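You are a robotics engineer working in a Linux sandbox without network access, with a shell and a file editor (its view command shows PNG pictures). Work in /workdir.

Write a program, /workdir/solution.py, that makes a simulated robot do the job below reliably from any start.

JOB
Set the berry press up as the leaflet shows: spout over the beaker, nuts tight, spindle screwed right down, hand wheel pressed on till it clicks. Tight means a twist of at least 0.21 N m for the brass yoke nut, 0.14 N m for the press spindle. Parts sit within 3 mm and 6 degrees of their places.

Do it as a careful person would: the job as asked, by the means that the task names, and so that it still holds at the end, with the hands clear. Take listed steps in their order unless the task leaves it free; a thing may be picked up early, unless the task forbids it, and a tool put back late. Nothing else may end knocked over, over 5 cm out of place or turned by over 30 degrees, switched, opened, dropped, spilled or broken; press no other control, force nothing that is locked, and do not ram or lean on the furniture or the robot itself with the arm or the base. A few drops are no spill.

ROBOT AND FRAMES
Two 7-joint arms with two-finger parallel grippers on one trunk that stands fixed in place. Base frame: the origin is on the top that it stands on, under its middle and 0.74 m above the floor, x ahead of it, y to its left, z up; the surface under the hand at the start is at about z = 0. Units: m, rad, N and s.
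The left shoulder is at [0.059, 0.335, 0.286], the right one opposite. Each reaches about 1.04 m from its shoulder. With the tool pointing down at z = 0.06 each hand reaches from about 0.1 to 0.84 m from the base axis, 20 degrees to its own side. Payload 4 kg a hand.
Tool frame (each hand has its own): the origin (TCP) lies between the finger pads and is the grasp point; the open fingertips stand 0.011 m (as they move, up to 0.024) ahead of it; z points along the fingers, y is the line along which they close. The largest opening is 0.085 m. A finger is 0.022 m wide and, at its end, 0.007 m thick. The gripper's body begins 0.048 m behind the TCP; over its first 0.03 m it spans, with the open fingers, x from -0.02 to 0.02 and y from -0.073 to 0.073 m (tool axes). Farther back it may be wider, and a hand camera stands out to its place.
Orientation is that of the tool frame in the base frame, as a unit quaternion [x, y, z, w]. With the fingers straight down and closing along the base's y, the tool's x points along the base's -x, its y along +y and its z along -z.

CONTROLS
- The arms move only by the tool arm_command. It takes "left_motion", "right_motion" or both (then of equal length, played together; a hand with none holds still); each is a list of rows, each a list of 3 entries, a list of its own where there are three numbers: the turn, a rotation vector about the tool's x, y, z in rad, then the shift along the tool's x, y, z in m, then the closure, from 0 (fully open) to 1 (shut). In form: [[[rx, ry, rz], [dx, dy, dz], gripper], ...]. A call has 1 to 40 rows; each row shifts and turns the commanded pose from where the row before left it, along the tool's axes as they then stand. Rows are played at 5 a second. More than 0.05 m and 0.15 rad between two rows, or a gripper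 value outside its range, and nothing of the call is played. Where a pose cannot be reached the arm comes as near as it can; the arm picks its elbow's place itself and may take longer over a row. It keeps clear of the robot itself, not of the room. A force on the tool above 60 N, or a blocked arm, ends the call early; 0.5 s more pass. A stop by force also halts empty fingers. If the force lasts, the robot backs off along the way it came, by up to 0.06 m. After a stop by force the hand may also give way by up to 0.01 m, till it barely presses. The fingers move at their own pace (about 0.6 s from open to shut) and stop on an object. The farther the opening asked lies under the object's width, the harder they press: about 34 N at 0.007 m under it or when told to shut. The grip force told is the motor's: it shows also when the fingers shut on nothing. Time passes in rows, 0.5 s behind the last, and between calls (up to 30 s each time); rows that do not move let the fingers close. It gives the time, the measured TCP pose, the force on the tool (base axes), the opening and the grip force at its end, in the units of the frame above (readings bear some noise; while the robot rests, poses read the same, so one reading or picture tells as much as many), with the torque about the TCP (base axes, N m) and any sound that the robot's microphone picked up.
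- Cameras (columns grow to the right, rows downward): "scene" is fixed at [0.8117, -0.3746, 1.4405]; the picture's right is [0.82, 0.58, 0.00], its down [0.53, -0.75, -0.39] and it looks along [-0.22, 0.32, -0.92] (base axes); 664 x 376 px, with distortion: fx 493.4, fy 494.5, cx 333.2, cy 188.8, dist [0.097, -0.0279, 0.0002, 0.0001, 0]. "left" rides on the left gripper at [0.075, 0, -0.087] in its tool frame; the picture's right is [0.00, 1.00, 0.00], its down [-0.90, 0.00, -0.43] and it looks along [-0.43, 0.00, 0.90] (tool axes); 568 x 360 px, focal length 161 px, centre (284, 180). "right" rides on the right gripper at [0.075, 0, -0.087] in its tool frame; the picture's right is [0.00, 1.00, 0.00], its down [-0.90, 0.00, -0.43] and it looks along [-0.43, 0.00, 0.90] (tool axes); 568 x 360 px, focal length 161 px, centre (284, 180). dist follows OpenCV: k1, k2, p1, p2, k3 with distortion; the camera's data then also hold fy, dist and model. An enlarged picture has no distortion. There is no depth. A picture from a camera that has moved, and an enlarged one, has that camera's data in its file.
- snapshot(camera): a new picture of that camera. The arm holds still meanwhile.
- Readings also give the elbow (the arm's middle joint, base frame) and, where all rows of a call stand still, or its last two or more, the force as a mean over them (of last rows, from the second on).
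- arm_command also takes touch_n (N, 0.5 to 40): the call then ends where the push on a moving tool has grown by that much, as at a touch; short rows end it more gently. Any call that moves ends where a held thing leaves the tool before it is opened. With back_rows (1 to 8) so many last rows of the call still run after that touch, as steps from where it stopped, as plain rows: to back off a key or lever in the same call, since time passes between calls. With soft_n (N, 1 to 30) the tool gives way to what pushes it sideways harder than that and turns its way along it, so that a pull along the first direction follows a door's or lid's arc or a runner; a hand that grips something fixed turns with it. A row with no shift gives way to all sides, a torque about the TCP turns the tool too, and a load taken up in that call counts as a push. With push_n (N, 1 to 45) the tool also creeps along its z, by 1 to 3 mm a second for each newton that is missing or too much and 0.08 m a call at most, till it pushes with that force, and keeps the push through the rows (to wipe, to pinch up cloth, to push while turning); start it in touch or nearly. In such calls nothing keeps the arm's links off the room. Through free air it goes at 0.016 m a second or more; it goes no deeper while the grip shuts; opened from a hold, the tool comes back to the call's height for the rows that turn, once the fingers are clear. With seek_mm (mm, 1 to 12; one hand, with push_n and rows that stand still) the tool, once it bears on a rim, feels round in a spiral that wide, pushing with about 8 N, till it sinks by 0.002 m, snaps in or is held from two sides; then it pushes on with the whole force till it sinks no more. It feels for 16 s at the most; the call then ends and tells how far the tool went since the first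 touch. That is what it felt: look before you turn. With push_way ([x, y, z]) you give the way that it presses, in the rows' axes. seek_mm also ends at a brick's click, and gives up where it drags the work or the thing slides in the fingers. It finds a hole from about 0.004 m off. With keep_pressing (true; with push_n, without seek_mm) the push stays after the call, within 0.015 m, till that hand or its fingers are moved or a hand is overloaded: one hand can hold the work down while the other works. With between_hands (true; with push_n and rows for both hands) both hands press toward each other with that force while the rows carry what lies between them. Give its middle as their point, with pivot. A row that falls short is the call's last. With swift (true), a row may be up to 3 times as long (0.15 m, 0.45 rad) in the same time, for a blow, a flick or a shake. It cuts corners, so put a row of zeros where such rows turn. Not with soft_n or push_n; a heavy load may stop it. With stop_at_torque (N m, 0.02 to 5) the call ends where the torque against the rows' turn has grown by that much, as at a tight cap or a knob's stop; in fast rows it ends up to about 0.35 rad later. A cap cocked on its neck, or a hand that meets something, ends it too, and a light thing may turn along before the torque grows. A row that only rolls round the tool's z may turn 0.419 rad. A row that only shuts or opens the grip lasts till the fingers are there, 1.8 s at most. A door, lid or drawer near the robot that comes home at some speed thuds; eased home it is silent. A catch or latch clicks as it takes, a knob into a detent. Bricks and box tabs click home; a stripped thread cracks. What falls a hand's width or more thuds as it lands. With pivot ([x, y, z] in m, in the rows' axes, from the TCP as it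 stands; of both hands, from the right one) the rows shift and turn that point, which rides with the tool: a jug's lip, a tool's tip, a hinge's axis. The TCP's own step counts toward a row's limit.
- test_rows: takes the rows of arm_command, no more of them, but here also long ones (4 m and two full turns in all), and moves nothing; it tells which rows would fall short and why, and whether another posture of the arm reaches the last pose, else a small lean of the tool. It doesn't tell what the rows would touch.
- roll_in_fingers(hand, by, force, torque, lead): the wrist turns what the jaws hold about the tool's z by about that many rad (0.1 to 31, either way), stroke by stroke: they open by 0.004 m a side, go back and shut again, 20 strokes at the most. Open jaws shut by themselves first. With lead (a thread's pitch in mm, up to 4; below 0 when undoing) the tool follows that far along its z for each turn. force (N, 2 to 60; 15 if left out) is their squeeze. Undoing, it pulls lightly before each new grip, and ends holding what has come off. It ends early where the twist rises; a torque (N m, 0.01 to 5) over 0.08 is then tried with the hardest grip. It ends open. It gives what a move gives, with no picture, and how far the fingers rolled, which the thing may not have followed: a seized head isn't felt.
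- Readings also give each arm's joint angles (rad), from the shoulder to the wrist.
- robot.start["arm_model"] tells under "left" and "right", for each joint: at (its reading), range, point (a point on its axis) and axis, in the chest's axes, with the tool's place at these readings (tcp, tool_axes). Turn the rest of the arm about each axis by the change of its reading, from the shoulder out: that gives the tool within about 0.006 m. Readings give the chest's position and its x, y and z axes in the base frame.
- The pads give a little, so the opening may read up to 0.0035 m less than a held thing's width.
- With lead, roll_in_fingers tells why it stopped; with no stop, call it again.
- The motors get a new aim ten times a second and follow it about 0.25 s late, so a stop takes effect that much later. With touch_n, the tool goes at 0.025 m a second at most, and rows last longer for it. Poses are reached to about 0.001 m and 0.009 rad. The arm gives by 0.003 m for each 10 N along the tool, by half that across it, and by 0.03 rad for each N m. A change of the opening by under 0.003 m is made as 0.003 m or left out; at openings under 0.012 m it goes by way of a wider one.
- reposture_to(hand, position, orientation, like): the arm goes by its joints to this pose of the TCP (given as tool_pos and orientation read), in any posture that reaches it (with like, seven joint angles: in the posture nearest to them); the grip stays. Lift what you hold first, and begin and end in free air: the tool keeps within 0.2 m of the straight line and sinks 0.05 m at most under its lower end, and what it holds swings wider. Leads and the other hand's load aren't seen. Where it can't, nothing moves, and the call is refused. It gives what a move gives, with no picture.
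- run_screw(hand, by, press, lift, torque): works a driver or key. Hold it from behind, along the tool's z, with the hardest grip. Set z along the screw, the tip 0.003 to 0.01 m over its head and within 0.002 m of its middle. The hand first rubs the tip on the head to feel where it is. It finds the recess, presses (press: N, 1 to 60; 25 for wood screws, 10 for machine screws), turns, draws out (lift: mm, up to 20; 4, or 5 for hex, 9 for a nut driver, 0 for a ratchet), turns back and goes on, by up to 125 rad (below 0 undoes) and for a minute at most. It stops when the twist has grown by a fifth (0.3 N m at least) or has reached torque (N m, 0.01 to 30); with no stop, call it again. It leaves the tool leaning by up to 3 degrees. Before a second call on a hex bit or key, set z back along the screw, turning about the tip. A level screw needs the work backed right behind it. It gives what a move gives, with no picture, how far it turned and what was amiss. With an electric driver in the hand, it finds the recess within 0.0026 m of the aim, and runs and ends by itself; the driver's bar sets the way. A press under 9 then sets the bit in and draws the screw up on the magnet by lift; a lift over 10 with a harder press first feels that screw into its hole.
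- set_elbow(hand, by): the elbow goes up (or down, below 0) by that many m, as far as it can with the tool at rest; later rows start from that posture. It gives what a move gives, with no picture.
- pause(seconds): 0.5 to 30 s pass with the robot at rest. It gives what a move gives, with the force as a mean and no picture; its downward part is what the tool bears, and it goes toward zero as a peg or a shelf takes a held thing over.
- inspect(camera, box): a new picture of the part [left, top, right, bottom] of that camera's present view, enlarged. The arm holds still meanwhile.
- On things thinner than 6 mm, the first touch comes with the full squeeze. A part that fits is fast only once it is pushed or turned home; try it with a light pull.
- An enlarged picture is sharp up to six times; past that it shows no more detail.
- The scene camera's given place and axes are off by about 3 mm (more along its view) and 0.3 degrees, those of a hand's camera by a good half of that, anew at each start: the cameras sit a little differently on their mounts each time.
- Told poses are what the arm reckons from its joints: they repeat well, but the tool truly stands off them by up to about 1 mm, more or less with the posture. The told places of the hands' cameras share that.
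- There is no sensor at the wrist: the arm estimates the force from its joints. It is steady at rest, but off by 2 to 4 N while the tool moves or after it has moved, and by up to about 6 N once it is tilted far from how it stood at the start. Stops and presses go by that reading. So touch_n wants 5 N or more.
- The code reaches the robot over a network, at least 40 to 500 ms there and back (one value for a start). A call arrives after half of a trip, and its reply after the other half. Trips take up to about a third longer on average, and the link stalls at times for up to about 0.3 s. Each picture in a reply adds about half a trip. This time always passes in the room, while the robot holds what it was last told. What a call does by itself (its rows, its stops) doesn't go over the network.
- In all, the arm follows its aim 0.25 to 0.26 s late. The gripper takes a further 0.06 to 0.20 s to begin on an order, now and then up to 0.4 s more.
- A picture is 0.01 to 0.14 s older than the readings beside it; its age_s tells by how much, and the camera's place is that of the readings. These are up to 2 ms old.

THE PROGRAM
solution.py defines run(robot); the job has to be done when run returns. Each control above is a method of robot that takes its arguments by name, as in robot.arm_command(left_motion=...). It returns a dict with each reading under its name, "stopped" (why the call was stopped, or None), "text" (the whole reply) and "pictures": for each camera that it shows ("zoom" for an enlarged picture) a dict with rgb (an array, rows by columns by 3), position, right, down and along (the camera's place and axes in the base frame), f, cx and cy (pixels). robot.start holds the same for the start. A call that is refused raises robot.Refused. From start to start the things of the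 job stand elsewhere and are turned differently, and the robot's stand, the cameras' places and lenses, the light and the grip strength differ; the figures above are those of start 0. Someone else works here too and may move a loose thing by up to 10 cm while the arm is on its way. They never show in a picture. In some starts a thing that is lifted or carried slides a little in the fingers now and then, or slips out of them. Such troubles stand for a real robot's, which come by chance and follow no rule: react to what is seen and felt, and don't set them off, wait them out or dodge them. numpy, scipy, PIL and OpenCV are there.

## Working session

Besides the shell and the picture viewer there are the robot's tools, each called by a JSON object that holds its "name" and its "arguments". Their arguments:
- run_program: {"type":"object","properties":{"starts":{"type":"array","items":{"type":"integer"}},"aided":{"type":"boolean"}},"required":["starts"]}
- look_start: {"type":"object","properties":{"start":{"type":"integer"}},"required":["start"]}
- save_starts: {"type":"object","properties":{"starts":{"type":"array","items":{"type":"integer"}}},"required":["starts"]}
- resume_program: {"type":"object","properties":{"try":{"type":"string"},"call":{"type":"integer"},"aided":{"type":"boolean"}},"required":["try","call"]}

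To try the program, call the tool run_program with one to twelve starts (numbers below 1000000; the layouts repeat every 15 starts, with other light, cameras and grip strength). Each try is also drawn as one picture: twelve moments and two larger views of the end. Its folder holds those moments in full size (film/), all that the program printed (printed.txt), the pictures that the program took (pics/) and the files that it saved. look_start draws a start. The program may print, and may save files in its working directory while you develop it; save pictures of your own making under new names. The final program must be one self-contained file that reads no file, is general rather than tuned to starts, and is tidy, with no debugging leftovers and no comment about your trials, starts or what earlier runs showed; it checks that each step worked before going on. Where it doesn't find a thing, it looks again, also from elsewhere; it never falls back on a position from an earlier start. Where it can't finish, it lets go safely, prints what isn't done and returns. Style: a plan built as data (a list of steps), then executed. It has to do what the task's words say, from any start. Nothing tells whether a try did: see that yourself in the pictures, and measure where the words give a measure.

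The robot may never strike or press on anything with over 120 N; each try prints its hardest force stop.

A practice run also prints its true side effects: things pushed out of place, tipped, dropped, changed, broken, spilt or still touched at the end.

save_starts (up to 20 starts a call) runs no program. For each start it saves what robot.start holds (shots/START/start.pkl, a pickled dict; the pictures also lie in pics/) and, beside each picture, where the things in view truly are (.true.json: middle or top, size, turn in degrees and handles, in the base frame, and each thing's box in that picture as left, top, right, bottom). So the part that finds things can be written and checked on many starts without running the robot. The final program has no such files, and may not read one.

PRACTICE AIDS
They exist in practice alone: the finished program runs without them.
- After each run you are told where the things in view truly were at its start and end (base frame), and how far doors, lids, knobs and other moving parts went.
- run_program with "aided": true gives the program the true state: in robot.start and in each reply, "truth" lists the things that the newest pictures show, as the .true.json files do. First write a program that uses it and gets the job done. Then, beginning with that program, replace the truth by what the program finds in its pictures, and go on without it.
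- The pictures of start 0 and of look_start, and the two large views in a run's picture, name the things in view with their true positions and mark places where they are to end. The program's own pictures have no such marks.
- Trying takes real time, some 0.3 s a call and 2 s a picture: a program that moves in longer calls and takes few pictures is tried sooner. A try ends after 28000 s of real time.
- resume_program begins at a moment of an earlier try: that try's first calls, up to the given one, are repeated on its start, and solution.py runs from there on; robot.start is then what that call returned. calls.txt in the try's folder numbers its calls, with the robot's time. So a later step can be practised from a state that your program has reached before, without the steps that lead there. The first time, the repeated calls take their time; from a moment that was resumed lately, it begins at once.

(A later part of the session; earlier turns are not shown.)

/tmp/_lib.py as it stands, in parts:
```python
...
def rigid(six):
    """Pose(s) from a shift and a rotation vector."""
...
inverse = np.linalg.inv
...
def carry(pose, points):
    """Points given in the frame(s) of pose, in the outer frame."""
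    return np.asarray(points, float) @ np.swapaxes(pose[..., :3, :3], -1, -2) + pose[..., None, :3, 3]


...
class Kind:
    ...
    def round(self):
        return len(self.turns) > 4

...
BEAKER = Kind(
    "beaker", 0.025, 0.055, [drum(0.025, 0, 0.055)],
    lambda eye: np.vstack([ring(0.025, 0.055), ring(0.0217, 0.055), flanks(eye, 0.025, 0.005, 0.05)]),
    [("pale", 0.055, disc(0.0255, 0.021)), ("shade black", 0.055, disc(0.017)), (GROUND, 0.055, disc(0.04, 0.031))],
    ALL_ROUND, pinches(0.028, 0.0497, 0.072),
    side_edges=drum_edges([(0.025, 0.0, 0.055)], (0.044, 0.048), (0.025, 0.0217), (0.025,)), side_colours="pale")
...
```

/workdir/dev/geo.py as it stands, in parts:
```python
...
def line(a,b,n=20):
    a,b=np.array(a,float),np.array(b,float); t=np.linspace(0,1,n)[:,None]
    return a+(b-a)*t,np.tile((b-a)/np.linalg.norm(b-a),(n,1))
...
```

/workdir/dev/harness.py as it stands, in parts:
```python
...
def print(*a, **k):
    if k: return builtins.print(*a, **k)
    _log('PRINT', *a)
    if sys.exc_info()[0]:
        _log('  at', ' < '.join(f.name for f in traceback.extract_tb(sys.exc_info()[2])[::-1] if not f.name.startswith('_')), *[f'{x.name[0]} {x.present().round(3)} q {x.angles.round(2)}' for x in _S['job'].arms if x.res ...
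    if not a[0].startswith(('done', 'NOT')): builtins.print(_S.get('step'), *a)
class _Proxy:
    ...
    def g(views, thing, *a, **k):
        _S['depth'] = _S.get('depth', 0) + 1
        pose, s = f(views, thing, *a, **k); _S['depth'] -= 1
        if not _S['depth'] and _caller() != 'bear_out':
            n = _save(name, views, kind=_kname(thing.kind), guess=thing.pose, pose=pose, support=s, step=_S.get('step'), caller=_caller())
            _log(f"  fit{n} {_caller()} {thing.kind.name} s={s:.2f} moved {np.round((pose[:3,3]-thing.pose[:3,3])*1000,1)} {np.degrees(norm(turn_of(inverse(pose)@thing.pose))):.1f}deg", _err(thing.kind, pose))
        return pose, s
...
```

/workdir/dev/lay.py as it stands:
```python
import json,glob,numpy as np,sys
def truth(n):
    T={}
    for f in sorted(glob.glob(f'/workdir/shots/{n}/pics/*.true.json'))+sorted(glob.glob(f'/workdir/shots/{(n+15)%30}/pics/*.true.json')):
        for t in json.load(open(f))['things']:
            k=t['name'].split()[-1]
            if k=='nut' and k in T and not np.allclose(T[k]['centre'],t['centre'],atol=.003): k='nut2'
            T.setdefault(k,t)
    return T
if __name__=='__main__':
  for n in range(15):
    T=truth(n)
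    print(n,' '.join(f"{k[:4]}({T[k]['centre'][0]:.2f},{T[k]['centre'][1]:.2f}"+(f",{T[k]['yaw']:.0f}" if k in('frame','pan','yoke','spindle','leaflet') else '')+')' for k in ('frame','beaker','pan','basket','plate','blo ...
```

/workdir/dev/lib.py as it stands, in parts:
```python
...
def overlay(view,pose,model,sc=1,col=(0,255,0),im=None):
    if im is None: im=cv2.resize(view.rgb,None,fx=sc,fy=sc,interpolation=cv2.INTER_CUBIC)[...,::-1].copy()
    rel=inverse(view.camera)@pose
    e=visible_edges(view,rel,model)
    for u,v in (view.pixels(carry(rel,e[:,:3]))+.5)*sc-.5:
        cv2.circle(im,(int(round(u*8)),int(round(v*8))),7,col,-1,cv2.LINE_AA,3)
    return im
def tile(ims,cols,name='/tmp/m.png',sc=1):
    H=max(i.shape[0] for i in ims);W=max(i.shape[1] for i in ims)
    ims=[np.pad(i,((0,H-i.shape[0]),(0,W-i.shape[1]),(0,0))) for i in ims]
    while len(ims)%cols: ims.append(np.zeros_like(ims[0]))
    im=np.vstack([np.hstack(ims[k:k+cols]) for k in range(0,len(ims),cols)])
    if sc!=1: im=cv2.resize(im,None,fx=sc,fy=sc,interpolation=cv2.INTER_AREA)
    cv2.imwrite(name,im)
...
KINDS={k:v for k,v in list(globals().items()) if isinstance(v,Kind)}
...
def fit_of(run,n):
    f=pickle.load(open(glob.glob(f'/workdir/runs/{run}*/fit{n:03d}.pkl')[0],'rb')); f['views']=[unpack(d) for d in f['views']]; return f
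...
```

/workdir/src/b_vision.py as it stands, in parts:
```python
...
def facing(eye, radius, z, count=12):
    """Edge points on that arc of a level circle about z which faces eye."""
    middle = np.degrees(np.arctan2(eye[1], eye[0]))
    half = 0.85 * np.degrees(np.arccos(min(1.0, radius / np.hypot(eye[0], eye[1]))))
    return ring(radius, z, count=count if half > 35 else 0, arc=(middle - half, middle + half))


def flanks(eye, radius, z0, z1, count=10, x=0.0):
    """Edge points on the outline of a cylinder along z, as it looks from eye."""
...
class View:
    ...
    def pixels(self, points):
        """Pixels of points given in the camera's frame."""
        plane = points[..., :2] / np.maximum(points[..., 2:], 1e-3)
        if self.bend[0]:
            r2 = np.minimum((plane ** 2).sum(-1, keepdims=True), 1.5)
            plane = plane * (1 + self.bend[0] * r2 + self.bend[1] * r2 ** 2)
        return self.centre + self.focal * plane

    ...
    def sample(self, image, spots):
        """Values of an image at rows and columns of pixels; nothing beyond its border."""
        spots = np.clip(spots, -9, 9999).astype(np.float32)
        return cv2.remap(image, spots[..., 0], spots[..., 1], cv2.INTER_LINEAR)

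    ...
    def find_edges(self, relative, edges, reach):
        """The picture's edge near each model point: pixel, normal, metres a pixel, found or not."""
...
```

```bash
cd /workdir; grep -v "^\[.*\]      " runs/040_start47/log.txt | cut -c1-250; for s in 45 46 48 49 50; do echo == $s; awk '/TOPPLE/{p=1} p' runs/040_start$s/log.txt | grep "TOPPLE\|examine\|locate b\|PRINT\|take b\|     basket\|load b\|check" | cut -c1-190; done
```

```text
[  1    7.5]   tuck left [0.184  0.4001 0.682 ] -> [0.135  0.3201 0.7002] off 0.02 tool 6.9 in 7.5s
[  4   16.7]   tuck right [ 0.131 -0.352  0.7  ] -> [ 0.117  -0.3139  0.702 ] off 0.03 tool 6.3 in 2.6s
[ 30   49.9]   tuck right [ 0.3161 -0.2351  0.6061] -> [ 0.3101 -0.2121  0.6029] off 0.02 tool 4.2 in 2.4s
[ 33   53.6]   fit1 follow_frame press frame s=0.61 moved [ 0.1 -0.7  0. ] 0.4deg err [ 0.2  0.8 -0.3] yaw -0.6 tilt 0.0/0
[ 33   53.6]   fit2 find_parts juice pan s=0.68 moved [1.1 1.2 0.8] 7.0deg err [0.2 0.5 0.3] yaw -0.0 tilt 0.0/0
[ 33   53.6] survey 3 wall [ 0.5055 -0.433 ] 179.7
[ 33   53.6] STEP 0 stand the beaker in its ring (real 93)
[ 33   53.6] take beaker left cost 0.98 grasp [ 0.713   0.0876  0.0519 -0.      0.5236  1.5708] goal [ 0.5097  0.2837  0.0314 -0.3153 -1.0191 -0.3719]
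[ 37   73.9]   fit4 locate beaker s=0.96 moved [0.9 0.5 0.4] 0.0deg err [-0.1 -0.5 -0.1] tilt 0.0/0
[ 39   76.2]   fit5 locate beaker s=0.91 moved [-0.1  0.3  0. ] 0.0deg err [-0.2 -0.2 -0.1] tilt 0.0/0
[ 45   88.2]   held 0.0490 F [ 0.4  1.3 -2.2]
[ 48   95.4]   fit6 load beaker ok=True 0.87 open 0.0490 off [ 1.2 -0.1  0.3] [ 0.   0.2 -0. ] err [ 0.8 -0.4  1.5] tilt 89.2/89
[ 50   98.3]   said arm_command l stopped in row 11 (left hand): TOUCH F [1.4, 1.5, 1.1] z 0.0319
[ 50  101.2]   sank hit=True z 0.0265
[ 50  101.2]   let go at z 0.0265 F [1.4 1.5 1.1]
[ 52  105.0] PRINT   the left arm has no free route
[ 52  105.0]   at travel < rest < carry_out l [ 0.475  0.312  0.056 -0.359 -0.988 -0.346] q [-0.83  1.04 -0.24  2.44  1.13 -0.96  0.09]
[ 52  105.0] PRINT   the left arm has no free route
[ 52  105.0]   at travel < rest < free_hands < carry_out l [ 0.475  0.312  0.056 -0.359 -0.988 -0.346] q [-0.83  1.04 -0.24  2.44  1.13 -0.96  0.09]
[ 52  105.0] PRINT   the left arm has no free route
[ 52  105.0]   at travel < rest < free_hands < carry_out l [ 0.475  0.312  0.056 -0.359 -0.988 -0.346] q [-0.83  1.04 -0.24  2.44  1.13 -0.96  0.09]
[ 52  105.0] PRINT   the left arm has no free route
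[ 52  105.0]   at travel < rest < free_hands < carry_out l [ 0.475  0.312  0.056 -0.359 -0.988 -0.346] q [-0.83  1.04 -0.24  2.44  1.13 -0.96  0.09]
[ 52  105.0] GAVE UP stand the beaker in its ring
[ 52  105.0] PRINT stopped: the left arm has no free route
[ 52  105.0]   at travel < rest < free_hands < carry_out < run l [ 0.475  0.312  0.056 -0.359 -0.988 -0.346] q [-0.83  1.04 -0.24  2.44  1.13 -0.96  0.09]
[ 52  105.0] PRINT could not bring the hands clear: the left arm has no free route
[ 52  105.0]   at travel < rest < free_hands < run l [ 0.475  0.312  0.056 -0.359 -0.988 -0.346] q [-0.83  1.04 -0.24  2.44  1.13 -0.96  0.09]
[ 52  105.0] PRINT NOT done: stand the beaker in its ring
[ 52  105.0] PRINT NOT done: set the pan on the frame, spout over the beaker
[ 52  105.0] PRINT NOT done: set the basket in the pan
[ 52  105.0] PRINT NOT done: lay the plate in the basket
[ 52  105.0] PRINT NOT done: set the block on the plate
[ 52  105.0] PRINT NOT done: set the yoke on the posts
[ 52  105.0] PRINT NOT done: start the first nut
[ 52  105.0] END (real 165)
[ 52  105.0] FINAL bea 179.2/-17 t90 pan 407.2/-78/2d bas 219.4/-88 pla 409.0/-139 blo 292.7/-151 yok 175.8/-200 nut 118.6/-216 nut 123.3/-216 spi 208.2/-220 t84 whe 369.8/-262
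== 45
[ 57  113.9] TOPPLE beaker heading -30.0 [ 0.29 -0.12] [([0.289, -0.12, 0.025], 90)]
[ 57  113.9] PRINT   practice: toppled
[ 92  154.5]      basket [ 0.487 -0.196] err [ 1.  -1.  -0.5] tilt 0.0/0
[100  186.1]   fit10 examine beaker s=0.10 moved [-6.5 -5.3 -0. ] 0.0deg err [-7.5 -5.3  2.5] tilt 0.0/90
[100  186.1]   fit11 examine beaker s=0.51 moved [ 1.2  0.2 -0.5] 0.3deg err [ 0.1  0.1 -0.5] tilt 90.0/90
[100  186.1]   fit12 locate beaker s=0.50 moved [0. 0. 0.] 0.0deg err [ 0.1  0.1 -0.5] tilt 90.0/90
[100  186.1] take beaker right cost 1.47 grasp [ 0.3105 -0.1295  0.0336  0.2902 -0.7658  2.5045] goal [ 0.5196 -0.0791  0.0658 -0.      0.7854 -1.0703]
[103  194.1]   fit13 locate beaker s=0.65 moved [0.5 0.5 0.8] 0.0deg err [0.6 0.6 0.3] tilt 90.0/90
[105  196.3]   fit14 locate beaker s=0.77 moved [-0.5  0.  -0.1] 0.1deg err [0.1 0.6 0.2] tilt 90.0/90
[115  216.7]   fit16 load beaker ok=True 0.87 open 0.0497 off [0.  0.1 0.1] [ 0.   0.5 -0. ] err [ 0.6 -1.  -0.4] tilt 0.4/0
[119  222.1]   fit17 load beaker ok=True 0.92 open 0.0497 off [-1.   0.1  0.5] [ 0.1  2.  -0.1] err [ 0.  -0.1  0.8] tilt 1.7/0
[127  233.7]   fit18 check_seat beaker s=0.88 moved [-0.4  0.6 -0.2] 0.0deg err [-0.   0.   0.3] tilt 0.0/0
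[127  233.7] PRINT done: stand the beaker in its ring
[156  282.1]   fit24 check_seat juice pan s=0.89 moved [0.7 1.4 0.9] 0.3deg err [1.  0.3 0.4] yaw 0.5 tilt 0.0/0
[156  282.1] PRINT done: set the pan on the frame, spout over the beaker
[158  285.3] take basket right cost 0.65 grasp [ 0.4953 -0.2352  0.0818 -0.      0.5236 -0.    ] goal [ 0.4806 -0.2952  0.0296  0.6229 -0.9344  0.2166]
[161  288.7]   fit25 locate basket s=0.66 moved [-1.3  1.  -0.2] 0.0deg err [-0.3  0.  -0.7] tilt 0.0/0
[163  290.9]   fit26 locate basket s=0.64 moved [ 0.3 -0.2 -0. ] 0.0deg err [ 0.1 -0.2 -0.8] tilt 0.0/0
[173  307.8]   fit27 load basket ok=True 0.62 open 0.0076 off [ 0.7  0.3 -2.4] [ 0.   0.7 -0. ] err [-0.6 -0.5  0.7] tilt 90.7/90
[180  322.4] TOPPLE basket heading -150.0 [ 0.5  -0.24] [([0.493, -0.237, 0.042], 90)]
[180  322.4] PRINT   practice: toppled
[220  380.3]      basket [ 0.4623 -0.2589] err [-0.3  0.   0. ] tilt 90.0/90
[228  408.0]   fit30 examine basket s=0.16 moved [ 3.9 -4.5 -0.1] 0.0deg err [ 3.6 -4.5 -4.6] tilt 0.0/90
[228  408.0]   fit31 examine basket s=0.45 moved [60.9 43.3 -1.3] 179.2deg err [-0.6 -0.1 -1.3] tilt 90.0/90
[228  408.0]   fit32 locate basket s=0.45 moved [-0. -0. -0.] 0.0deg err [-0.6 -0.1 -1.3] tilt 90.0/90
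[228  408.0] take basket right cost 0.82 grasp [ 0.4779 -0.2937  0.0283  0.6229 -0.9344  0.303 ] goal [ 0.495  -0.0167  0.1708 -0.      0.5236 -0.807 ]
[231  414.2]   fit33 locate basket s=0.31 moved [-2.8 -0.6  1.2] 0.1deg err [-3.3 -0.7 -0.1] tilt 90.0/90
[231  414.2] PRINT   the basket is not where it was seen
[270  462.6]      basket [ 0.5224 -0.2141] err [-1.  1.  0.] tilt 90.0/90
[278  487.3]   fit36 examine basket s=0.18 moved [-0.2  4.8 -0.7] 0.0deg err [-1.2  5.8 -5.2] tilt 0.0/90
[278  487.3]   fit37 examine basket s=0.43 moved [ 1.3 -1.3 -0.8] 0.6deg err [ 0.   0.1 -0.8] tilt 90.0/90
[278  487.3]   fit38 locate basket s=0.44 moved [-0.  0.  0.] 0.0deg err [ 0.   0.1 -0.8] tilt 90.0/90
[278  487.3] take basket right cost 0.83 grasp [ 0.4797 -0.2952  0.0391  0.3153 -1.0191  0.4607] goal [ 0.495  -0.0167  0.1708 -0.      0.5236 -0.807 ]
[281  494.2]   fit39 locate basket s=0.40 moved [-3.2 -3.3  1.4] 0.4deg err [-3.4 -3.   0.6] tilt 90.0/90
[281  494.2] PRINT   the basket is not where it was seen
[318  537.8]      basket [ 0.5238 -0.2164] err [ 0.3 -1.3  0. ] tilt 90.0/90
[326  563.9]   fit42 examine basket s=0.13 moved [ 0.7  4.1 -0.3] 0.0deg err [ 1.   2.8 -4.8] tilt 0.0/90
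[326  563.9]   fit43 examine basket s=0.52 moved [-0.1  0.7 -0.8] 0.8deg err [-0.  -0.1 -0.8] tilt 90.0/90
[326  563.9]   fit44 locate basket s=0.52 moved [ 0. -0.  0.] 0.0deg err [-0.  -0.1 -0.8] tilt 90.0/90
[326  563.9] take basket right cost 0.89 grasp [ 0.4795 -0.2942  0.0305  0.596  -0.8135  0.349 ] goal [ 0.4964 -0.0181  0.1702 -0.      0.6632 -0.807 ]
[329  569.7]   fit45 locate basket s=0.38 moved [-0.1 -0.4  0.8] 0.1deg err [-0.1 -0.5  0. ] tilt 90.0/90
[329  569.7] PRINT   the basket is not where it was seen
[329  569.7] PRINT stopped: 4 attempts failed
[331  574.1] PRINT NOT done: set the basket in the pan
[331  574.1] PRINT NOT done: lay the plate in the basket
[331  574.1] PRINT NOT done: set the block on the plate
[331  574.1] PRINT NOT done: set the yoke on the posts
[331  574.1] PRINT NOT done: start the first nut
== 46
[ 54  110.2] TOPPLE beaker heading -60.0 [ 0.44 -0.36] [([0.455, -0.352, 0.025], 90)]
[ 54  110.2] PRINT   practice: toppled
[ 90  154.0]      basket [ 0.519 -0.235] err [ 2.  -2.  -0.5] tilt 0.0/0
[ 98  183.1]   fit10 examine beaker s=0.13 moved [-1.4  4.1  0.3] 0.0deg err [-1.   2.5  2.8] tilt 0.0/90
[ 98  183.1]   fit11 examine beaker s=0.50 moved [ 23.3 -40.1  -1.3] 179.0deg err [-3.4  6.2 -1.3] tilt 90.0/90
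[ 98  183.1]   fit12 locate beaker s=0.55 moved [-23.3  42.    0. ] 179.9deg err [ 0.   0.1 -1.3] tilt 90.0/90
[ 98  183.1] take beaker right cost 1.30 grasp [ 0.4643 -0.3735  0.0328  0.2902  0.7658 -0.9536] goal [ 0.4745  0.0875  0.0658 -0.     -0.7854 -0.4778]
[101  188.0]   fit13 locate beaker s=0.61 moved [0.4 0.3 0.7] 0.2deg err [ 0.3  0.4 -0.6] tilt 90.0/90
[103  190.3]   fit14 locate beaker s=0.74 moved [-0.4  0.5  0. ] 0.2deg err [-0.2  0.8 -0.6] tilt 90.0/90
[114  211.0]   fit16 load beaker ok=True 0.97 open 0.0488 off [ 0.2  0.1 -0.3] [0.  0.1 0. ] err [ 0.7 -0.5 -0.9] tilt 0.4/1
[118  216.5]   fit17 load beaker ok=True 0.94 open 0.0488 off [ 0.2  0.1 -0.4] [-0.   0.1 -0. ] err [ 1.  -0.2 -0.1] tilt 0.1/0
[126  228.6]   fit18 check_seat beaker s=1.00 moved [-0.1 -0.   0.3] 0.0deg err [0.4 0.2 0.8] tilt 0.0/0
[126  228.6] PRINT done: stand the beaker in its ring
[152  275.4]   fit24 check_seat juice pan s=0.86 moved [ 0.8 -0.2  0.4] 0.5deg err [ 0.9  0.3 -0.1] yaw 0.3 tilt 0.0/0
[152  275.4] PRINT done: set the pan on the frame, spout over the beaker
[154  279.4] take basket right cost 0.59 grasp [ 0.5107 -0.1958  0.0818 -0.     -0.5236  0.    ] goal [ 0.578  -0.2635  0.0688  0.6229  0.9344 -0.7402]
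[157  282.8]   fit25 locate basket s=0.69 moved [-0.8  2.  -0.3] 0.0deg err [ 1.2 -0.  -0.8] tilt 0.0/0
[159  285.2]   fit26 locate basket s=0.78 moved [-0.6 -0.  -0.3] 0.0deg err [ 0.6 -0.  -1.1] tilt 0.0/0
[168  301.5]   fit27 load basket ok=True 0.65 open 0.0075 off [-0.4 -0.5 -0.5] [-0.8 -1.3 -0.6] err [-0.5  0.5 -0.2] tilt 90.4/88
[175  315.0] TOPPLE basket heading -60.0 [ 0.53 -0.24] [([0.529, -0.243, 0.042], 90)]
[175  315.0] PRINT   practice: toppled
[210  353.9]      basket [ 0.5555 -0.229 ] err [-3.9 -7.9  0. ] tilt 90.0/90
[219  384.1]   fit30 examine basket s=0.19 moved [-0.7  3.6 -0.3] 0.0deg err [-4.6 -4.3 -4.8] tilt 0.0/90
[219  384.1]   fit31 examine basket s=0.29 moved [ 5.9  6.3 -0.7] 4.6deg err [ 0.3  0.9 -0.7] tilt 90.0/90
[219  384.1]   fit32 locate basket s=0.48 moved [-51.3  12.    0.7] 90.2deg err [0.7 0.2 0.1] tilt 90.0/90
[219  384.1] take basket right cost 0.74 grasp [ 0.5178 -0.3012  0.0418  0.3007  0.8842 -0.8949] goal [ 0.51   -0.0379  0.1702 -0.     -0.6632  0.8337]
[222  388.8]   fit33 locate basket s=0.49 moved [ 1.3  0.3 -0.2] 1.7deg err [ 1.  -0.  -0.1] tilt 90.0/90
[224  391.2]   fit34 locate basket s=0.23 moved [-8.6 -5.2 -0.2] 10.6deg err [-1.9 -1.2 -0.3] tilt 90.0/90
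[224  391.2] PRINT   the basket is not where it was seen
[263  439.2]      basket [ 0.5106 -0.2109] err [ 0.3 -0.4  0. ] tilt 90.0/90
[271  466.5]   fit37 examine basket s=0.17 moved [ 4.  -3.  -0.4] 0.0deg err [ 4.4 -3.4 -4.9] tilt 0.0/90
[271  466.5]   fit38 examine basket s=0.43 moved [ 38.2 -64.   -0.2] 178.9deg err [ 0.4  0.2 -0.2] tilt 90.0/90
[271  466.5]   fit39 locate basket s=0.37 moved [ 0.2  0.1 -0.2] 0.1deg err [ 0.5  0.3 -0.4] tilt 90.0/90
[271  466.5] PRINT   the basket is not where it was seen
[271  466.5]   at locate < examine < choose_way < do < carry_out
[305  508.2]      basket [ 0.5512 -0.2237] err [-10.2   0.6   0. ] tilt 90.0/90
[313  534.3]   fit42 examine basket s=0.16 moved [ 2.  -1.6 -0.1] 0.0deg err [-8.3 -1.  -4.6] tilt 0.0/90
[313  534.3]   fit43 examine basket s=0.26 moved [13.6 -1.9 -0. ] 0.4deg err [ 3.2 -1.1 -0. ] tilt 90.0/90
[313  534.3]   fit44 locate basket s=0.30 moved [ 0.  -0.   0.2] 0.1deg err [ 3.3 -1.   0.2] tilt 90.0/90
[313  534.3] PRINT   the basket is not where it was seen
[313  534.3]   at locate < examine < choose_way < do < carry_out
[313  534.3] PRINT stopped: 4 attempts failed
[313  534.3] PRINT NOT done: set the basket in the pan
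[313  534.3] PRINT NOT done: lay the plate in the basket
[313  534.3] PRINT NOT done: set the block on the plate
[313  534.3] PRINT NOT done: set the yoke on the posts
[313  534.3] PRINT NOT done: start the first nut
== 48
[ 54  105.9] TOPPLE beaker heading 120.0 [0.53 0.33] [([0.53, 0.331, 0.025], 90)]
[ 54  105.9] PRINT   practice: toppled
[ 88  144.6]      basket [0.372 0.064] err [-1.   1.  -0.5] tilt 0.0/0
[ 96  173.1]   fit10 examine beaker s=0.15 moved [ 2.2 -4.9 -0.4] 0.0deg err [ 2.1 -4.7  2.1] tilt 0.0/90
[ 96  173.1]   fit11 examine beaker s=0.60 moved [ 0.1 -1.  -0.9] 0.0deg err [ 0.  -0.7 -0.9] tilt 90.0/90
[ 96  173.1]   fit12 locate beaker s=0.60 moved [ 0. -0.  0.] 0.0deg err [ 0.  -0.7 -0.9] tilt 90.0/90
[ 96  173.1] take beaker left cost 0.85 grasp [ 0.5193  0.3523  0.0305 -0.3153 -1.0191 -0.8949] goal [ 0.5934  0.0741  0.0669 -0.      0.5236  1.0442]
[ 99  179.4]   fit13 locate beaker s=0.58 moved [-0.   0.3  0.8] 0.2deg err [-0.1 -0.5 -0.1] tilt 90.0/90
[101  181.7]   fit14 locate beaker s=0.67 moved [ 0.1 -0.1  0.1] 0.4deg err [ 0.2 -0.5 -0. ] tilt 90.0/90
[112  202.7]   fit16 load beaker ok=True 0.88 open 0.0499 off [-0.5  0.1  0.2] [-0.   0.4  0.1] err [ 0.4  0.8 -0.4] tilt 0.6/1
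[116  208.3]   fit17 load beaker ok=True 0.93 open 0.0499 off [-0.6  0.   0.3] [-0.1  0.4  0.2] err [-0.2  0.7 -0.8] tilt 0.2/0
[124  220.5]   fit18 check_seat beaker s=0.99 moved [-0.1 -0.  -0.2] 0.0deg err [-0.3  0.9  0.3] tilt 0.0/0
[124  220.5] PRINT done: stand the beaker in its ring
[177  309.0]   fit27 check_seat juice pan s=0.90 moved [ 0.4 -0.3  0.5] 0.4deg err [ 0.9 -0.7 -0. ] yaw 0.3 tilt 0.0/0
[177  309.0] PRINT done: set the pan on the frame, spout over the beaker
[180  315.1] take basket left cost 0.67 grasp [ 0.3422  0.0372  0.0818 -0.      0.5236 -1.0472] goal [ 0.482   0.3835  0.0688 -0.6229 -0.9344 -0.7402]
[183  324.4]   fit28 locate basket s=0.63 moved [ 0.7 -1.3 -0.7] 0.0deg err [-0.3 -0.3 -1.2] tilt 0.0/0
[185  326.6]   fit29 locate basket s=0.62 moved [0.2 0.8 0.2] 0.0deg err [-0.1  0.5 -1. ] tilt 0.0/0
[194  342.5]   fit30 load basket ok=True 0.66 open 0.0077 off [ 0.8  0.5 -0.1] [ 1.3 -0.6 -1. ] err [ 0.3 -0.7 -0.5] tilt 88.6/88
[201  356.9] TOPPLE basket heading 120.0 [0.53 0.36] [([0.526, 0.358, 0.042], 90)]
[201  356.9] PRINT   practice: toppled
[238  404.0]      basket [-0.0067  0.1877] err [-570. -174.    0.] tilt 90.0/90
[248  444.6]   fit33 examine basket s=0.08 moved [-0.4  2.4  0. ] 0.0deg err [-570.4 -171.6   -4.5] tilt 0.0/90
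[248  444.6]   fit34 examine basket s=0.09 moved [ 0.8  7.4 -0.1] 12.3deg err [-569.2 -158.6   -0.1] tilt 90.0/90
[248  444.6]   fit35 locate basket s=0.08 moved [-89.4  -3.2   0.1] 179.3deg err [-584.  -169.9    0.1] tilt 90.0/90
[248  444.6] PRINT   the basket is not where it was seen
[248  444.6]   at locate < examine < choose_way < do < carry_out
[286  506.1]      basket [0.7787 0.4468] err [252.7  51.3   0. ] tilt 90.0/90
[295  535.7]   fit38 examine basket s=0.03 moved [ 4.3 -2.7  0.1] 0.0deg err [257.   48.6  -4.4] tilt 0.0/90
[295  535.7]   fit39 examine basket s=0.10 moved [14.9  8.2  0.1] 0.1deg err [267.6  59.6   0.1] tilt 90.0/90
[295  535.7]   fit40 locate basket s=0.10 moved [0.  0.1 0.1] 0.0deg err [267.6  59.7   0.3] tilt 90.0/90
[295  535.7] PRINT   the basket is not where it was seen
[295  535.7]   at locate < examine < choose_way < do < carry_out
[330  582.5]      basket [0.5359 0.3757] err [-15.  -10.4  -0. ] tilt 90.0/90
[338  606.9]   fit43 examine basket s=0.25 moved [30.4 16.1 -8.3] 18.8deg err [  6.6  -2.5 -14.8] tilt 18.8/90
[338  606.9]   fit44 examine basket s=0.21 moved [22.9 -6.4  0.2] 18.8deg err [ 0.2 -7.2  0.2] tilt 90.0/90
[338  606.9]   fit45 locate basket s=0.25 moved [ 0. -0.  0.] 0.0deg err [  6.6  -2.5 -14.8] tilt 18.8/90
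[338  606.9] PRINT   the basket is not where it was seen
[338  606.9]   at locate < examine < choose_way < do < carry_out
[338  606.9] PRINT stopped: 4 attempts failed
[338  606.9] PRINT NOT done: set the basket in the pan
[338  606.9] PRINT NOT done: lay the plate in the basket
[338  606.9] PRINT NOT done: set the block on the plate
[338  606.9] PRINT NOT done: set the yoke on the posts
[338  606.9] PRINT NOT done: start the first nut
== 49
[ 46   96.4] TOPPLE beaker heading 60.0 [0.2  0.12] [([0.195, 0.123, 0.025], 91)]
[ 46   96.4] PRINT   practice: toppled
[ 73  129.4]      basket [ 0.185 -0.193] err [-4.   4.  -0.5] tilt 0.0/0
[ 84  161.1]   fit10 examine beaker s=0.19 moved [ 3.4  2.9 -0.3] 0.0deg err [4.4 3.9 2.2] tilt 0.0/91
[ 84  161.1]   fit11 examine beaker s=0.62 moved [-0.7 -0.8 -1.1] 0.3deg err [ 0.1  0.2 -1.1] tilt 90.0/91
[ 84  161.1]   fit12 locate beaker s=0.62 moved [-0. -0. -0.] 0.0deg err [ 0.1  0.2 -1.1] tilt 90.0/91
[ 84  161.1] take beaker right cost 1.40 grasp [ 0.2062  0.1426  0.0344 -0.      0.6632  1.0528] goal [ 0.3658 -0.0403  0.0648 -0.     -0.9076 -0.7056]
[ 88  196.8]   fit13 locate beaker s=0.64 moved [0.5 0.5 0.7] 0.2deg err [ 0.6  0.8 -0.4] tilt 90.0/91
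[ 90  199.0]   fit14 locate beaker s=0.50 moved [-3.6  4.6 -0.2] 5.9deg err [-0.6  3.8 -0.6] tilt 90.0/91
[101  220.1]   fit16 load beaker ok=True 0.89 open 0.0483 off [-6.2 -0.2  5.1] [ 0.2 -0.2  0.3] err [ 0.7  0.5 -0.7] tilt 0.5/0
[104  223.9]   fit17 load beaker ok=True 0.86 open 0.0483 off [-6.2 -0.2  5. ] [ 0.2 -0.2  0.3] err [ 0.5  0.7 -0. ] tilt 0.2/1
[112  235.3]   fit18 check_seat beaker s=0.98 moved [-0.3 -0.2  0.1] 0.0deg err [ 0.4 -0.3  0.6] tilt 0.0/0
[112  235.3] PRINT done: stand the beaker in its ring
[143  284.2]   fit24 check_seat juice pan s=0.93 moved [0.3 0.1 0.9] 0.6deg err [0.4 0.8 0.4] yaw 0.2 tilt 0.0/0
[143  284.2] PRINT done: set the pan on the frame, spout over the beaker
[145  289.5] take basket right cost 1.13 grasp [ 0.1562 -0.1645  0.0812 -0.      0.6632  1.0472] goal [ 0.212  -0.0626  0.0313 -0.596  -0.8135 -0.7873]
[148  294.7]   fit25 locate basket s=0.66 moved [ 3.4 -3.3 -0.6] 0.0deg err [-0.6  0.7 -1.1] tilt 0.0/0
[150  296.9]   fit26 locate basket s=0.53 moved [-1.  -2.  -0.8] 0.0deg err [-1.6 -1.3 -1.9] tilt 0.0/0
[160  317.9]   fit27 load basket ok=True 0.50 open 0.0075 off [-0.3 -0.4  0.1] [-0.1 -0.2  0.5] err [-0.8 -2.6 -2.8] tilt 90.0/90
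[168  334.9] TOPPLE basket heading 120.0 [ 0.2  -0.12] [([0.204, -0.115, 0.042], 90)]
[168  334.9] PRINT   practice: toppled
[197  371.7]      basket [ 0.2349 -0.0998] err [-4.6  3.3  0. ] tilt 90.0/90
[205  398.7]   fit30 examine basket s=0.30 moved [  7.4   4.6 -13.8] 11.2deg err [  3.5   0.6 -19.1] tilt 11.2/90
[205  398.7]   fit31 examine basket s=0.24 moved [1.1 8.4 0.3] 11.8deg err [-0.3  4.7  0.3] tilt 90.0/90
[205  398.7]   fit32 locate basket s=0.26 moved [1.  0.6 0.2] 0.0deg err [  4.5   1.2 -18.9] tilt 11.2/90
[205  398.7] PRINT   the basket is not where it was seen
[205  398.7]   at locate < examine < choose_way < do < carry_out
[230  426.9]      basket [ 0.2368 -0.0963] err [ 0.4 -0.   0. ] tilt 90.0/90
[238  451.9]   fit35 examine basket s=0.16 moved [-1.1 -4.2 -0.1] 0.0deg err [-0.7 -4.2 -4.6] tilt 0.0/90
[238  451.9]   fit36 examine basket s=0.19 moved [-60.2 -45.7  -0.3] 179.7deg err [ 5.2 -8.4 -0.3] tilt 90.0/90
[238  451.9]   fit37 locate basket s=0.19 moved [59.8 41.5  0.4] 178.9deg err [ 0.3 -4.7  0.2] tilt 90.0/90
[238  451.9] PRINT   the basket is not where it was seen
[238  451.9]   at locate < examine < choose_way < do < carry_out
[263  482.4]      basket [ 0.1856 -0.0825] err [ 0.4 -0.   0. ] tilt 90.0/90
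[273  510.8]   fit40 examine basket s=0.23 moved [ 5.2 -4.6 -0.5] 0.0deg err [ 5.5 -4.6 -5. ] tilt 0.0/90
[273  510.8]   fit41 examine basket s=0.48 moved [ 37.4 -65.   -0. ] 179.0deg err [ 0.8  0.3 -0. ] tilt 90.0/90
[273  510.8]   fit42 locate basket s=0.48 moved [ 0.  0. -0.] 0.0deg err [ 0.8  0.3 -0. ] tilt 90.0/90
[273  510.8] take basket right cost 1.15 grasp [ 0.2178 -0.0576  0.0313 -0.596  -0.8135 -0.8051] goal [ 0.4936 -0.0404  0.1702 -0.      0.6632 -0.7058]
[276  519.7]   fit43 locate basket s=0.37 moved [4.7 5.9 0.2] 4.4deg err [3.  4.7 0.1] tilt 90.0/90
[276  519.7] PRINT   the basket is not where it was seen
[276  519.7] PRINT stopped: 4 attempts failed
[279  525.3] PRINT NOT done: set the basket in the pan
[279  525.3] PRINT NOT done: lay the plate in the basket
[279  525.3] PRINT NOT done: set the block on the plate
[279  525.3] PRINT NOT done: set the yoke on the posts
[279  525.3] PRINT NOT done: start the first nut
== 50
[ 58  116.1] TOPPLE beaker heading -120.0 [ 0.53 -0.27] [([0.534, -0.271, 0.025], 90)]
[ 58  116.1] PRINT   practice: toppled
[ 93  156.2]      basket [ 0.717 -0.097] err [-1.   5.  -0.5] tilt 0.0/0
[101  185.9]   fit10 examine beaker s=0.13 moved [0.4 1.4 0.1] 0.0deg err [0.7 3.1 2.6] tilt 0.0/90
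[101  185.9]   fit11 examine beaker s=0.43 moved [-0.8 -1.4 -0.9] 0.2deg err [-0.6  0.3 -0.9] tilt 90.0/90
[101  185.9]   fit12 locate beaker s=0.43 moved [-0.  0.  0.] 0.0deg err [-0.6  0.3 -0.9] tilt 90.0/90
[101  185.9] PRINT   the beaker is not where it was seen
[101  185.9]   at locate < examine < choose_way < do < carry_out
[136  231.1]      basket [ 0.716 -0.1  ] err [-2.   2.  -0.5] tilt 0.0/0
[144  261.6]   fit16 examine beaker s=0.21 moved [ 2.2  3.  -0. ] 0.0deg err [2.5 4.7 2.5] tilt 0.0/90
[144  261.6]   fit17 examine beaker s=0.62 moved [-0.8 -1.6 -0.3] 0.2deg err [-0.5  0.1 -0.3] tilt 90.0/90
[144  261.6]   fit18 locate beaker s=0.62 moved [0. 0. 0.] 0.0deg err [-0.5  0.1 -0.3] tilt 90.0/90
[144  261.6] take beaker right cost 0.82 grasp [ 0.5227 -0.2928  0.0311  0.3153 -1.0191  0.8926] goal [ 0.4901 -0.1037  0.0669 -0.      0.5236 -1.0924]
[147  268.1]   fit19 locate beaker s=0.52 moved [0.1 0.5 0.2] 0.0deg err [-0.5  0.6 -0.1] tilt 90.0/90
[149  270.4]   fit20 locate beaker s=0.61 moved [-0.2  0.   0.4] 0.3deg err [-0.5  0.5  0.3] tilt 90.0/90
[159  289.6]   fit22 load beaker ok=True 0.90 open 0.0496 off [-0.2 -0.1  0.2] [ 0.1  0.7 -0.3] err [-0.1 -0.8  0.1] tilt 0.5/0
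[163  295.8]   fit23 load beaker ok=True 0.86 open 0.0496 off [-0.2 -0.   0.3] [ 0.2  0.8 -0.4] err [ 0.7 -0.8 -0.9] tilt 0.2/1
[171  308.1]   fit24 check_seat beaker s=0.97 moved [-0.1  0.7 -0. ] 0.0deg err [ 0.5 -0.7  0.5] tilt 0.0/0
[171  308.1] PRINT done: stand the beaker in its ring
[203  366.5]   fit30 check_seat juice pan s=0.96 moved [0.6 0.9 0.3] 0.2deg err [ 0.7  0.2 -0.2] yaw -0.1 tilt 0.0/0
[203  366.5] PRINT done: set the pan on the frame, spout over the beaker
[206  372.7] take basket right cost 0.89 grasp [ 0.6875 -0.0712  0.0812 -0.     -0.6632  0.5236] goal [ 0.5781 -0.2741  0.077   0.88    0.6934 -0.1249]
[210  377.8]   fit31 locate basket s=0.59 moved [ 2.3 -1.9 -0.6] 0.0deg err [ 0.3  0.1 -1.1] tilt 0.0/0
[212  380.2]   fit32 locate basket s=0.69 moved [ 0.1 -0.4 -0.5] 0.0deg err [ 0.4 -0.3 -1.6] tilt 0.0/0
[221  396.5]   fit33 load basket ok=True 0.63 open 0.0080 off [-1.7 -0.6 -1.2] [-0.8 -1.8 -0.5] err [-1.2 -0.2  0.6] tilt 86.3/84
[229  410.9] TOPPLE basket heading -30.0 [ 0.53 -0.27] [([0.534, -0.269, 0.042], 90)]
[229  410.9] PRINT   practice: toppled
[264  451.9]      basket [ 0.5459 -0.2181] err [-6.9 18.4 -0. ] tilt 90.0/90
[272  477.2]   fit36 examine basket s=0.14 moved [ 3.7 -0.8  0.1] 0.0deg err [-3.2 17.6 -4.4] tilt 0.0/90
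[272  477.2]   fit37 examine basket s=0.20 moved [  3.8 -17.8   0.1] 1.1deg err [-2.5  0.3  0.1] tilt 90.0/90
[272  477.2]   fit38 locate basket s=0.20 moved [ 2.3 -1.1  0.2] 0.9deg err [ 0.3 -1.   0.3] tilt 90.0/90
[272  477.2] PRINT   the basket is not where it was seen
[272  477.2]   at locate < examine < choose_way < do < carry_out
[306  517.2]      basket [ 0.509  -0.2934] err [-9.5  9.8  0. ] tilt 90.0/90
[314  543.6]   fit41 examine basket s=0.12 moved [5.  2.7 0. ] 0.0deg err [-4.6 12.5 -4.5] tilt 0.0/90
[314  543.6]   fit42 examine basket s=0.25 moved [42.6 60.1  0.4] 174.6deg err [-0.9  3.1  0.4] tilt 90.0/90
[314  543.6]   fit43 locate basket s=0.22 moved [-35.9 -63.8  -0.9] 179.7deg err [ 0.2  4.6 -0.5] tilt 90.0/90
[314  543.6] PRINT   the basket is not where it was seen
[314  543.6]   at locate < examine < choose_way < do < carry_out
[349  587.4]      basket [ 0.5546 -0.2304] err [-1.3  8.1 -0. ] tilt 90.0/90
[357  614.5]   fit46 examine basket s=0.20 moved [ 4.1  1.9 -0.1] 0.0deg err [ 2.8 10.  -4.6] tilt 0.0/90
[357  614.5]   fit47 examine basket s=0.41 moved [-53.7 -19.8  -0.4] 96.8deg err [-0.3  0.6 -0.4] tilt 90.0/90
[357  614.5]   fit48 locate basket s=0.39 moved [ 66.1 -36.4  -0.6] 180.0deg err [ 0.1  0.5 -1. ] tilt 90.0/90
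[357  614.5] PRINT   the basket is not where it was seen
[357  614.5]   at locate < examine < choose_way < do < carry_out
[357  614.5] PRINT stopped: 4 attempts failed
[357  614.5] PRINT NOT done: set the basket in the pan
[357  614.5] PRINT NOT done: lay the plate in the basket
[357  614.5] PRINT NOT done: set the block on the plate
[357  614.5] PRINT NOT done: set the yoke on the posts
[357  614.5] PRINT NOT done: start the first nut
```

```bash
cd /workdir && cat > /tmp/a.py <<'E'
exec(open('dev/lib.py').read())
ims=[]
for r,n in ((45,31),(45,33),(46,32),(46,34),(49,31),(50,37),(45,11),(45,14),(49,14)):
    f=fit_of(f'040_start{r}',n); K=KINDS[f['kind']]
    v=f['views'][0]
    im=overlay(v,f['pose'],K.side_edges); s=600/im.shape[1]; ims.append(cv2.resize(im,None,fx=s,fy=s))
tile(ims,3)
E
python3 /tmp/a.py
```

```text
(no output)
```

View /tmp/m.png

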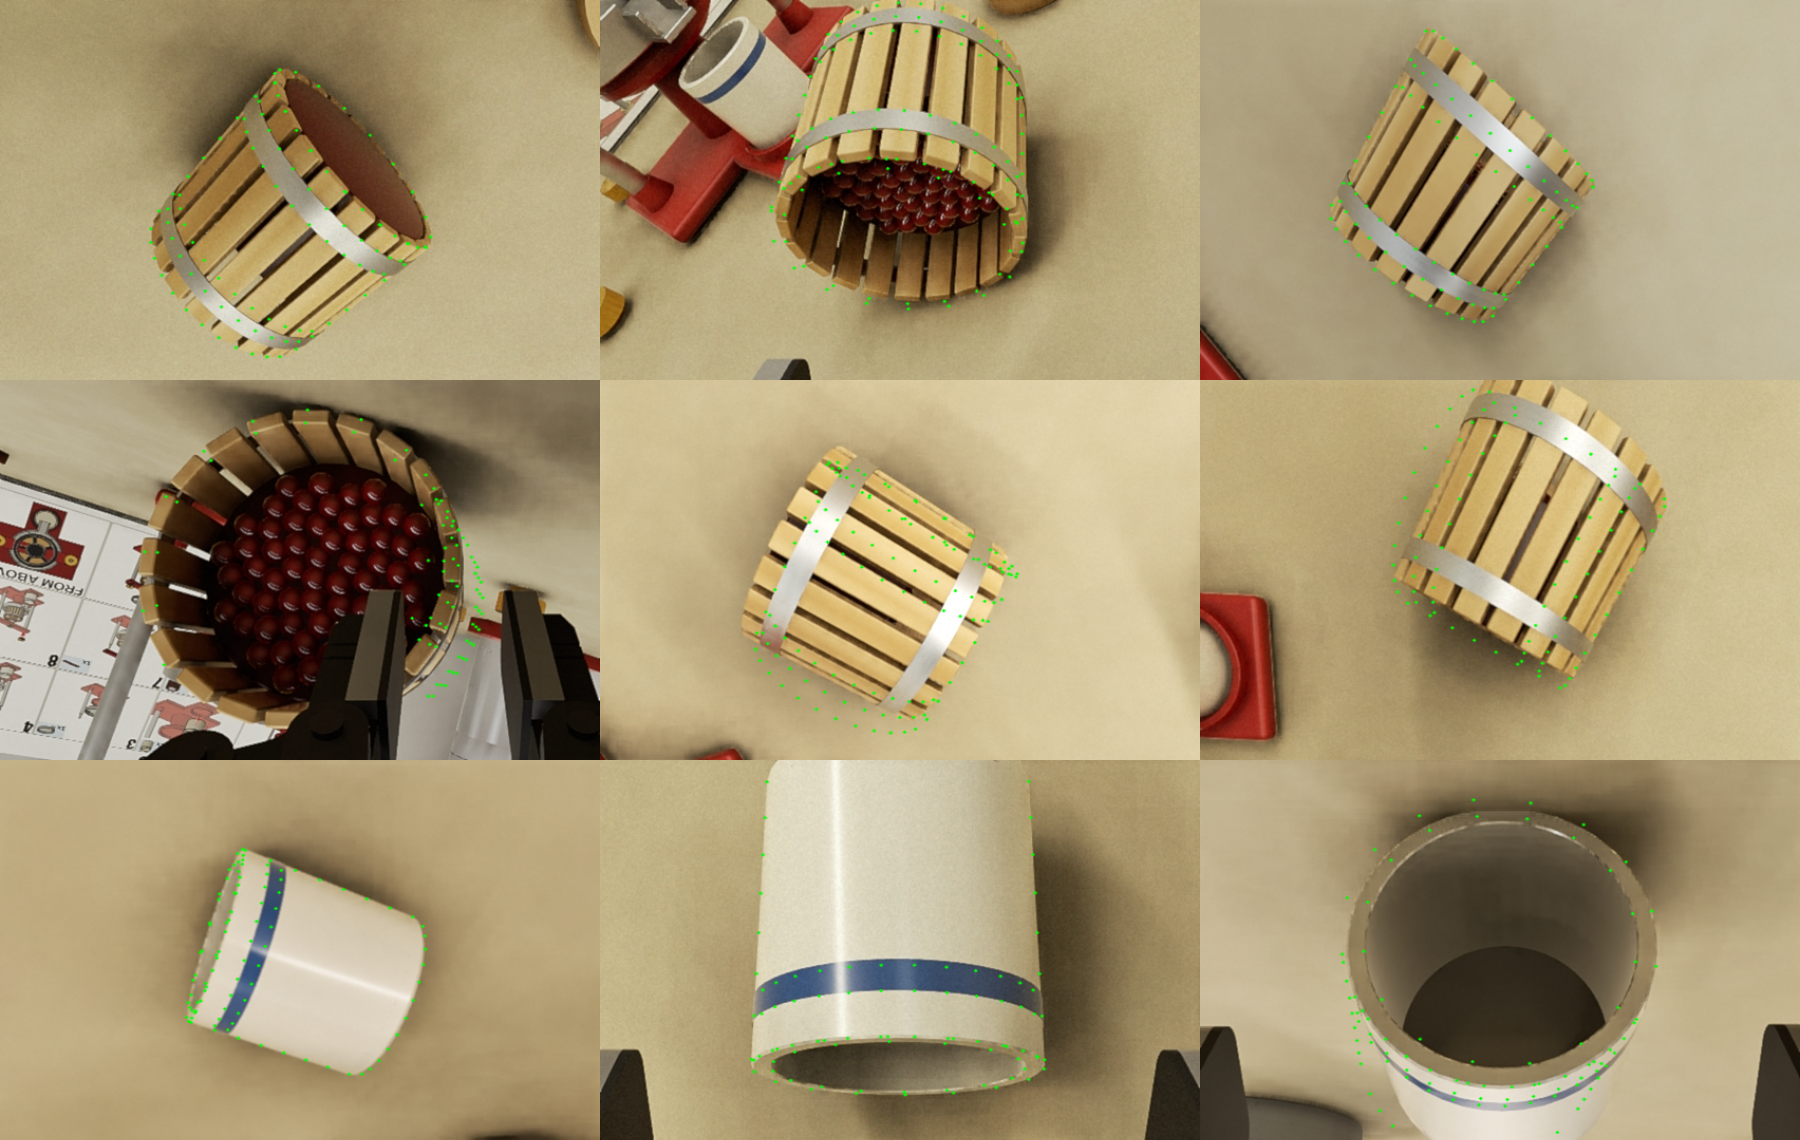

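```bash
cd /workdir && cat > /tmp/a.py <<'E'
exec(open('dev/lib.py').read())
ims=[]
for r,n,z1,rr in ((45,31,.09,.05),(45,43,.09,.05),(46,32,.09,.05),(49,41,.09,.05)):
    f=fit_of(f'040_start{r}',n); K=KINDS[f['kind']]
    for v in f['views'][:1]:
        # map the cylinder's surface
        P=f['pose']; eye=(inverse(P)@v.camera)[:3,3]; a0=np.arctan2(eye[1],eye[0])
        Z,A=np.meshgrid(np.arange(-.01,.085,1e-4),a0+np.linspace(-.5,.5,130))
        pts=np.stack([.0415*np.cos(A),.0415*np.sin(A),Z],-1)
        im=v.sample(v.rgb,v.pixels(carry(inverse(v.camera)@P,pts.reshape(-1,3)).reshape(pts.shape)))[...,::-1].copy()
        for z in np.arange(0,.08,.005): cv2.line(im,(int(round((z+.01)/1e-4)),0),(int(round((z+.01)/1e-4)),10+10*(round(z/.005)%2==0)),(255,0,0),1)
        ims.append(im)
tile(ims,1)
for r,n in ((45,11),(46,12),(48,11),(49,11),(50,17)):
    f=fit_of(f'040_start{r}',n)
    def make(g): 
        return lambda eye: np.vstack([flanks(eye,g[0],.002,.053,10),facing(eye,g[0],g[1]),facing(eye,g[0],g[2]),facing(eye,g[0],g[3]),facing(eye,g[0],0.0)])
    K=BEAKER
    # refine in the part's frame with free shift
    def rel(x,v): return inverse(v.camera)@f['pose']@rigid([x[4],x[5],x[6],x[7],0,0])
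    x=np.array([.025,.044,.048,.055,0,0,0,0.])
    for w in (2,1.5,1,.7):
        eyes=[inverse(rel(x,v))[:3,3] for v in f['views']]
        F=[v.find_edges(rel(x,v),make(x)(e),.001*w) for v,e in zip(f['views'],eyes)]
        res=lambda x:np.concatenate([((v.pixels(carry(rel(x,v),make(x)(e)[:,:3]))-q[0])*q[1]).sum(1)*q[2] for v,e,q in zip(f['views'],eyes,F)])
        ok=np.concatenate([q[3] for q in F])
        for it in range(3):
            r0=res(x); W=ok/(1+(r0/(.001*w/4))**2); J=np.array([(res(x+1e-5*e)-r0)/1e-5 for e in np.eye(8)]).T
            x-=np.linalg.solve(J.T*W@J+np.diag([.01]*7+[1e-6]),J.T*W@r0)
    print(r,(x*1000).round(1),(ok&(abs(r0)<3e-4)).mean().round(2))
E
python3 /tmp/a.py; sed -n 1,40p dev/plan_test.py
```

```text
45 [25.1 41.7 46.4 53.9  0.3  0.1  1.2  6. ] 0.85
46 [25.1 42.9 47.8 55.2  0.5 -0.2  0.1  1.2] 0.71
48 [24.9 42.2 47.  54.3 -0.7  0.1  0.8  3.7] 0.81
49 [25.2 43.1 47.9 55.   0.5  0.1  0.  -0.1] 0.83
50 [25.2 43.2 47.9 55.   0.2 -0.   0.  -2.5] 0.78
exec(open('/workdir/dev/lib.py').read())
import time
NAMES={'first nut':'nut','second nut':'nut2'}
def set_arm(a,stance):
    P=tool_pose(stance); q=np.array([-a.bearing(P),.2,0,1.6,0,1.35,-a.side*a.twist(stance)])
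    P0=a.chain.place(q)[0]; q=a.chain.track(q,tool_pose(between([a.stance(P0),stance,stance])))[0][-1]
    a.readings.update({a.name+'_tool_pos':P[:3,3],a.name+'_orientation':Rotation.from_matrix(P[:3,:3]).as_quat(),a.name+'_joint angles':q})
def set_q(a,q):
    P,pts,_=a.chain.place(q)
    a.readings.update({a.name+'_tool_pos':P[:3,3],a.name+'_orientation':Rotation.from_matrix(P[:3,:3]).as_quat(),a.name+'_joint angles':q,a.name+'_elbow':pts[3]})
def _follow(a,stances,*_,**k):
    t=a.chain.track(a.angles,tool_pose(between([a.present(),*stances])));  set_q(a,t[0][-1]); LOG.append(('move',a.name,abs(t[1][:,1]).max()))
def _rep(a,q):
    if norm(q-a.angles)<.05: return
    P=a.pose; e=a.chain.place(a.angles)[1][3]; dev=max(norm(a.chain.place(a.angles+s*(q-a.angles))[0][:3,3]-P[:3,3]) for s in (.25,.5,.75)); set_q(a,q); LOG.append(('tuck',a.name,e,a.reading('elbow'),round(dev*1000,1)))
LOG=[]; Arm.follow=_follow; Arm.reposture=_rep; Arm.can_follow=lambda a,s:True
def mock(n,rng=None):
    class R: start=start_of(n); Refused=KeyError
    j=Job(R); T=truth_of(n%15); L=tpose(T,'leaflet')
    wy=round(yaw_of(L)/(np.pi/4))*np.pi/4; wall=at(yaw=wy)@at(y={0:.428,4:.428,2:.783,1:.584}[abs(round(wy/np.pi*4))])
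    j.leaflet.pose,j.wall.pose=L,wall; j.room.things=list(j.fixtures)
    fr=tpose(T,'frame'); j.room.things=j.fixtures+[Thing(UNSEEN_FRAME,fr)]
    for a in j.arms: j.room.choose_rest(a,fr)
    j.rest()
    for a in j.arms:
        for x,y in SURVEY_SPOTS:
            spot=np.array([x,a.side*y,0.]); st=j.room.viewpoints(a,spot,.42)
            if st and min(t.distance(spot) for t in j.fixtures)>.03:
                try: j.room.travel(a,st[0][1])
                except NoRoute: print(n,'no view',a.name,x,y)
        j.rest(a)
    j.room.things=list(j.fixtures)
    for k,K in PARTS.items():
        P=tpose(T,NAMES.get(k,k))
        if K is SPINDLE:
            t=T['spindle']; P=at(*t['centre'],np.radians(t['yaw']+90))@pitched(np.radians(min(t['tilt'],180-t['tilt'])))@at(z=-.048)@at(yaw=np.pi)
        j.parts[k]=Thing(K,P)
    j.room.things+=list(j.parts.values())
    g=grid(np.arange(0.2, 0.8, 0.03), span(0.54, 0.03), [0]); d=carry(inverse(wall),g)[:,1]; j.free_ground=g[(d<-.08)&(d>-.7)]
    return j
```

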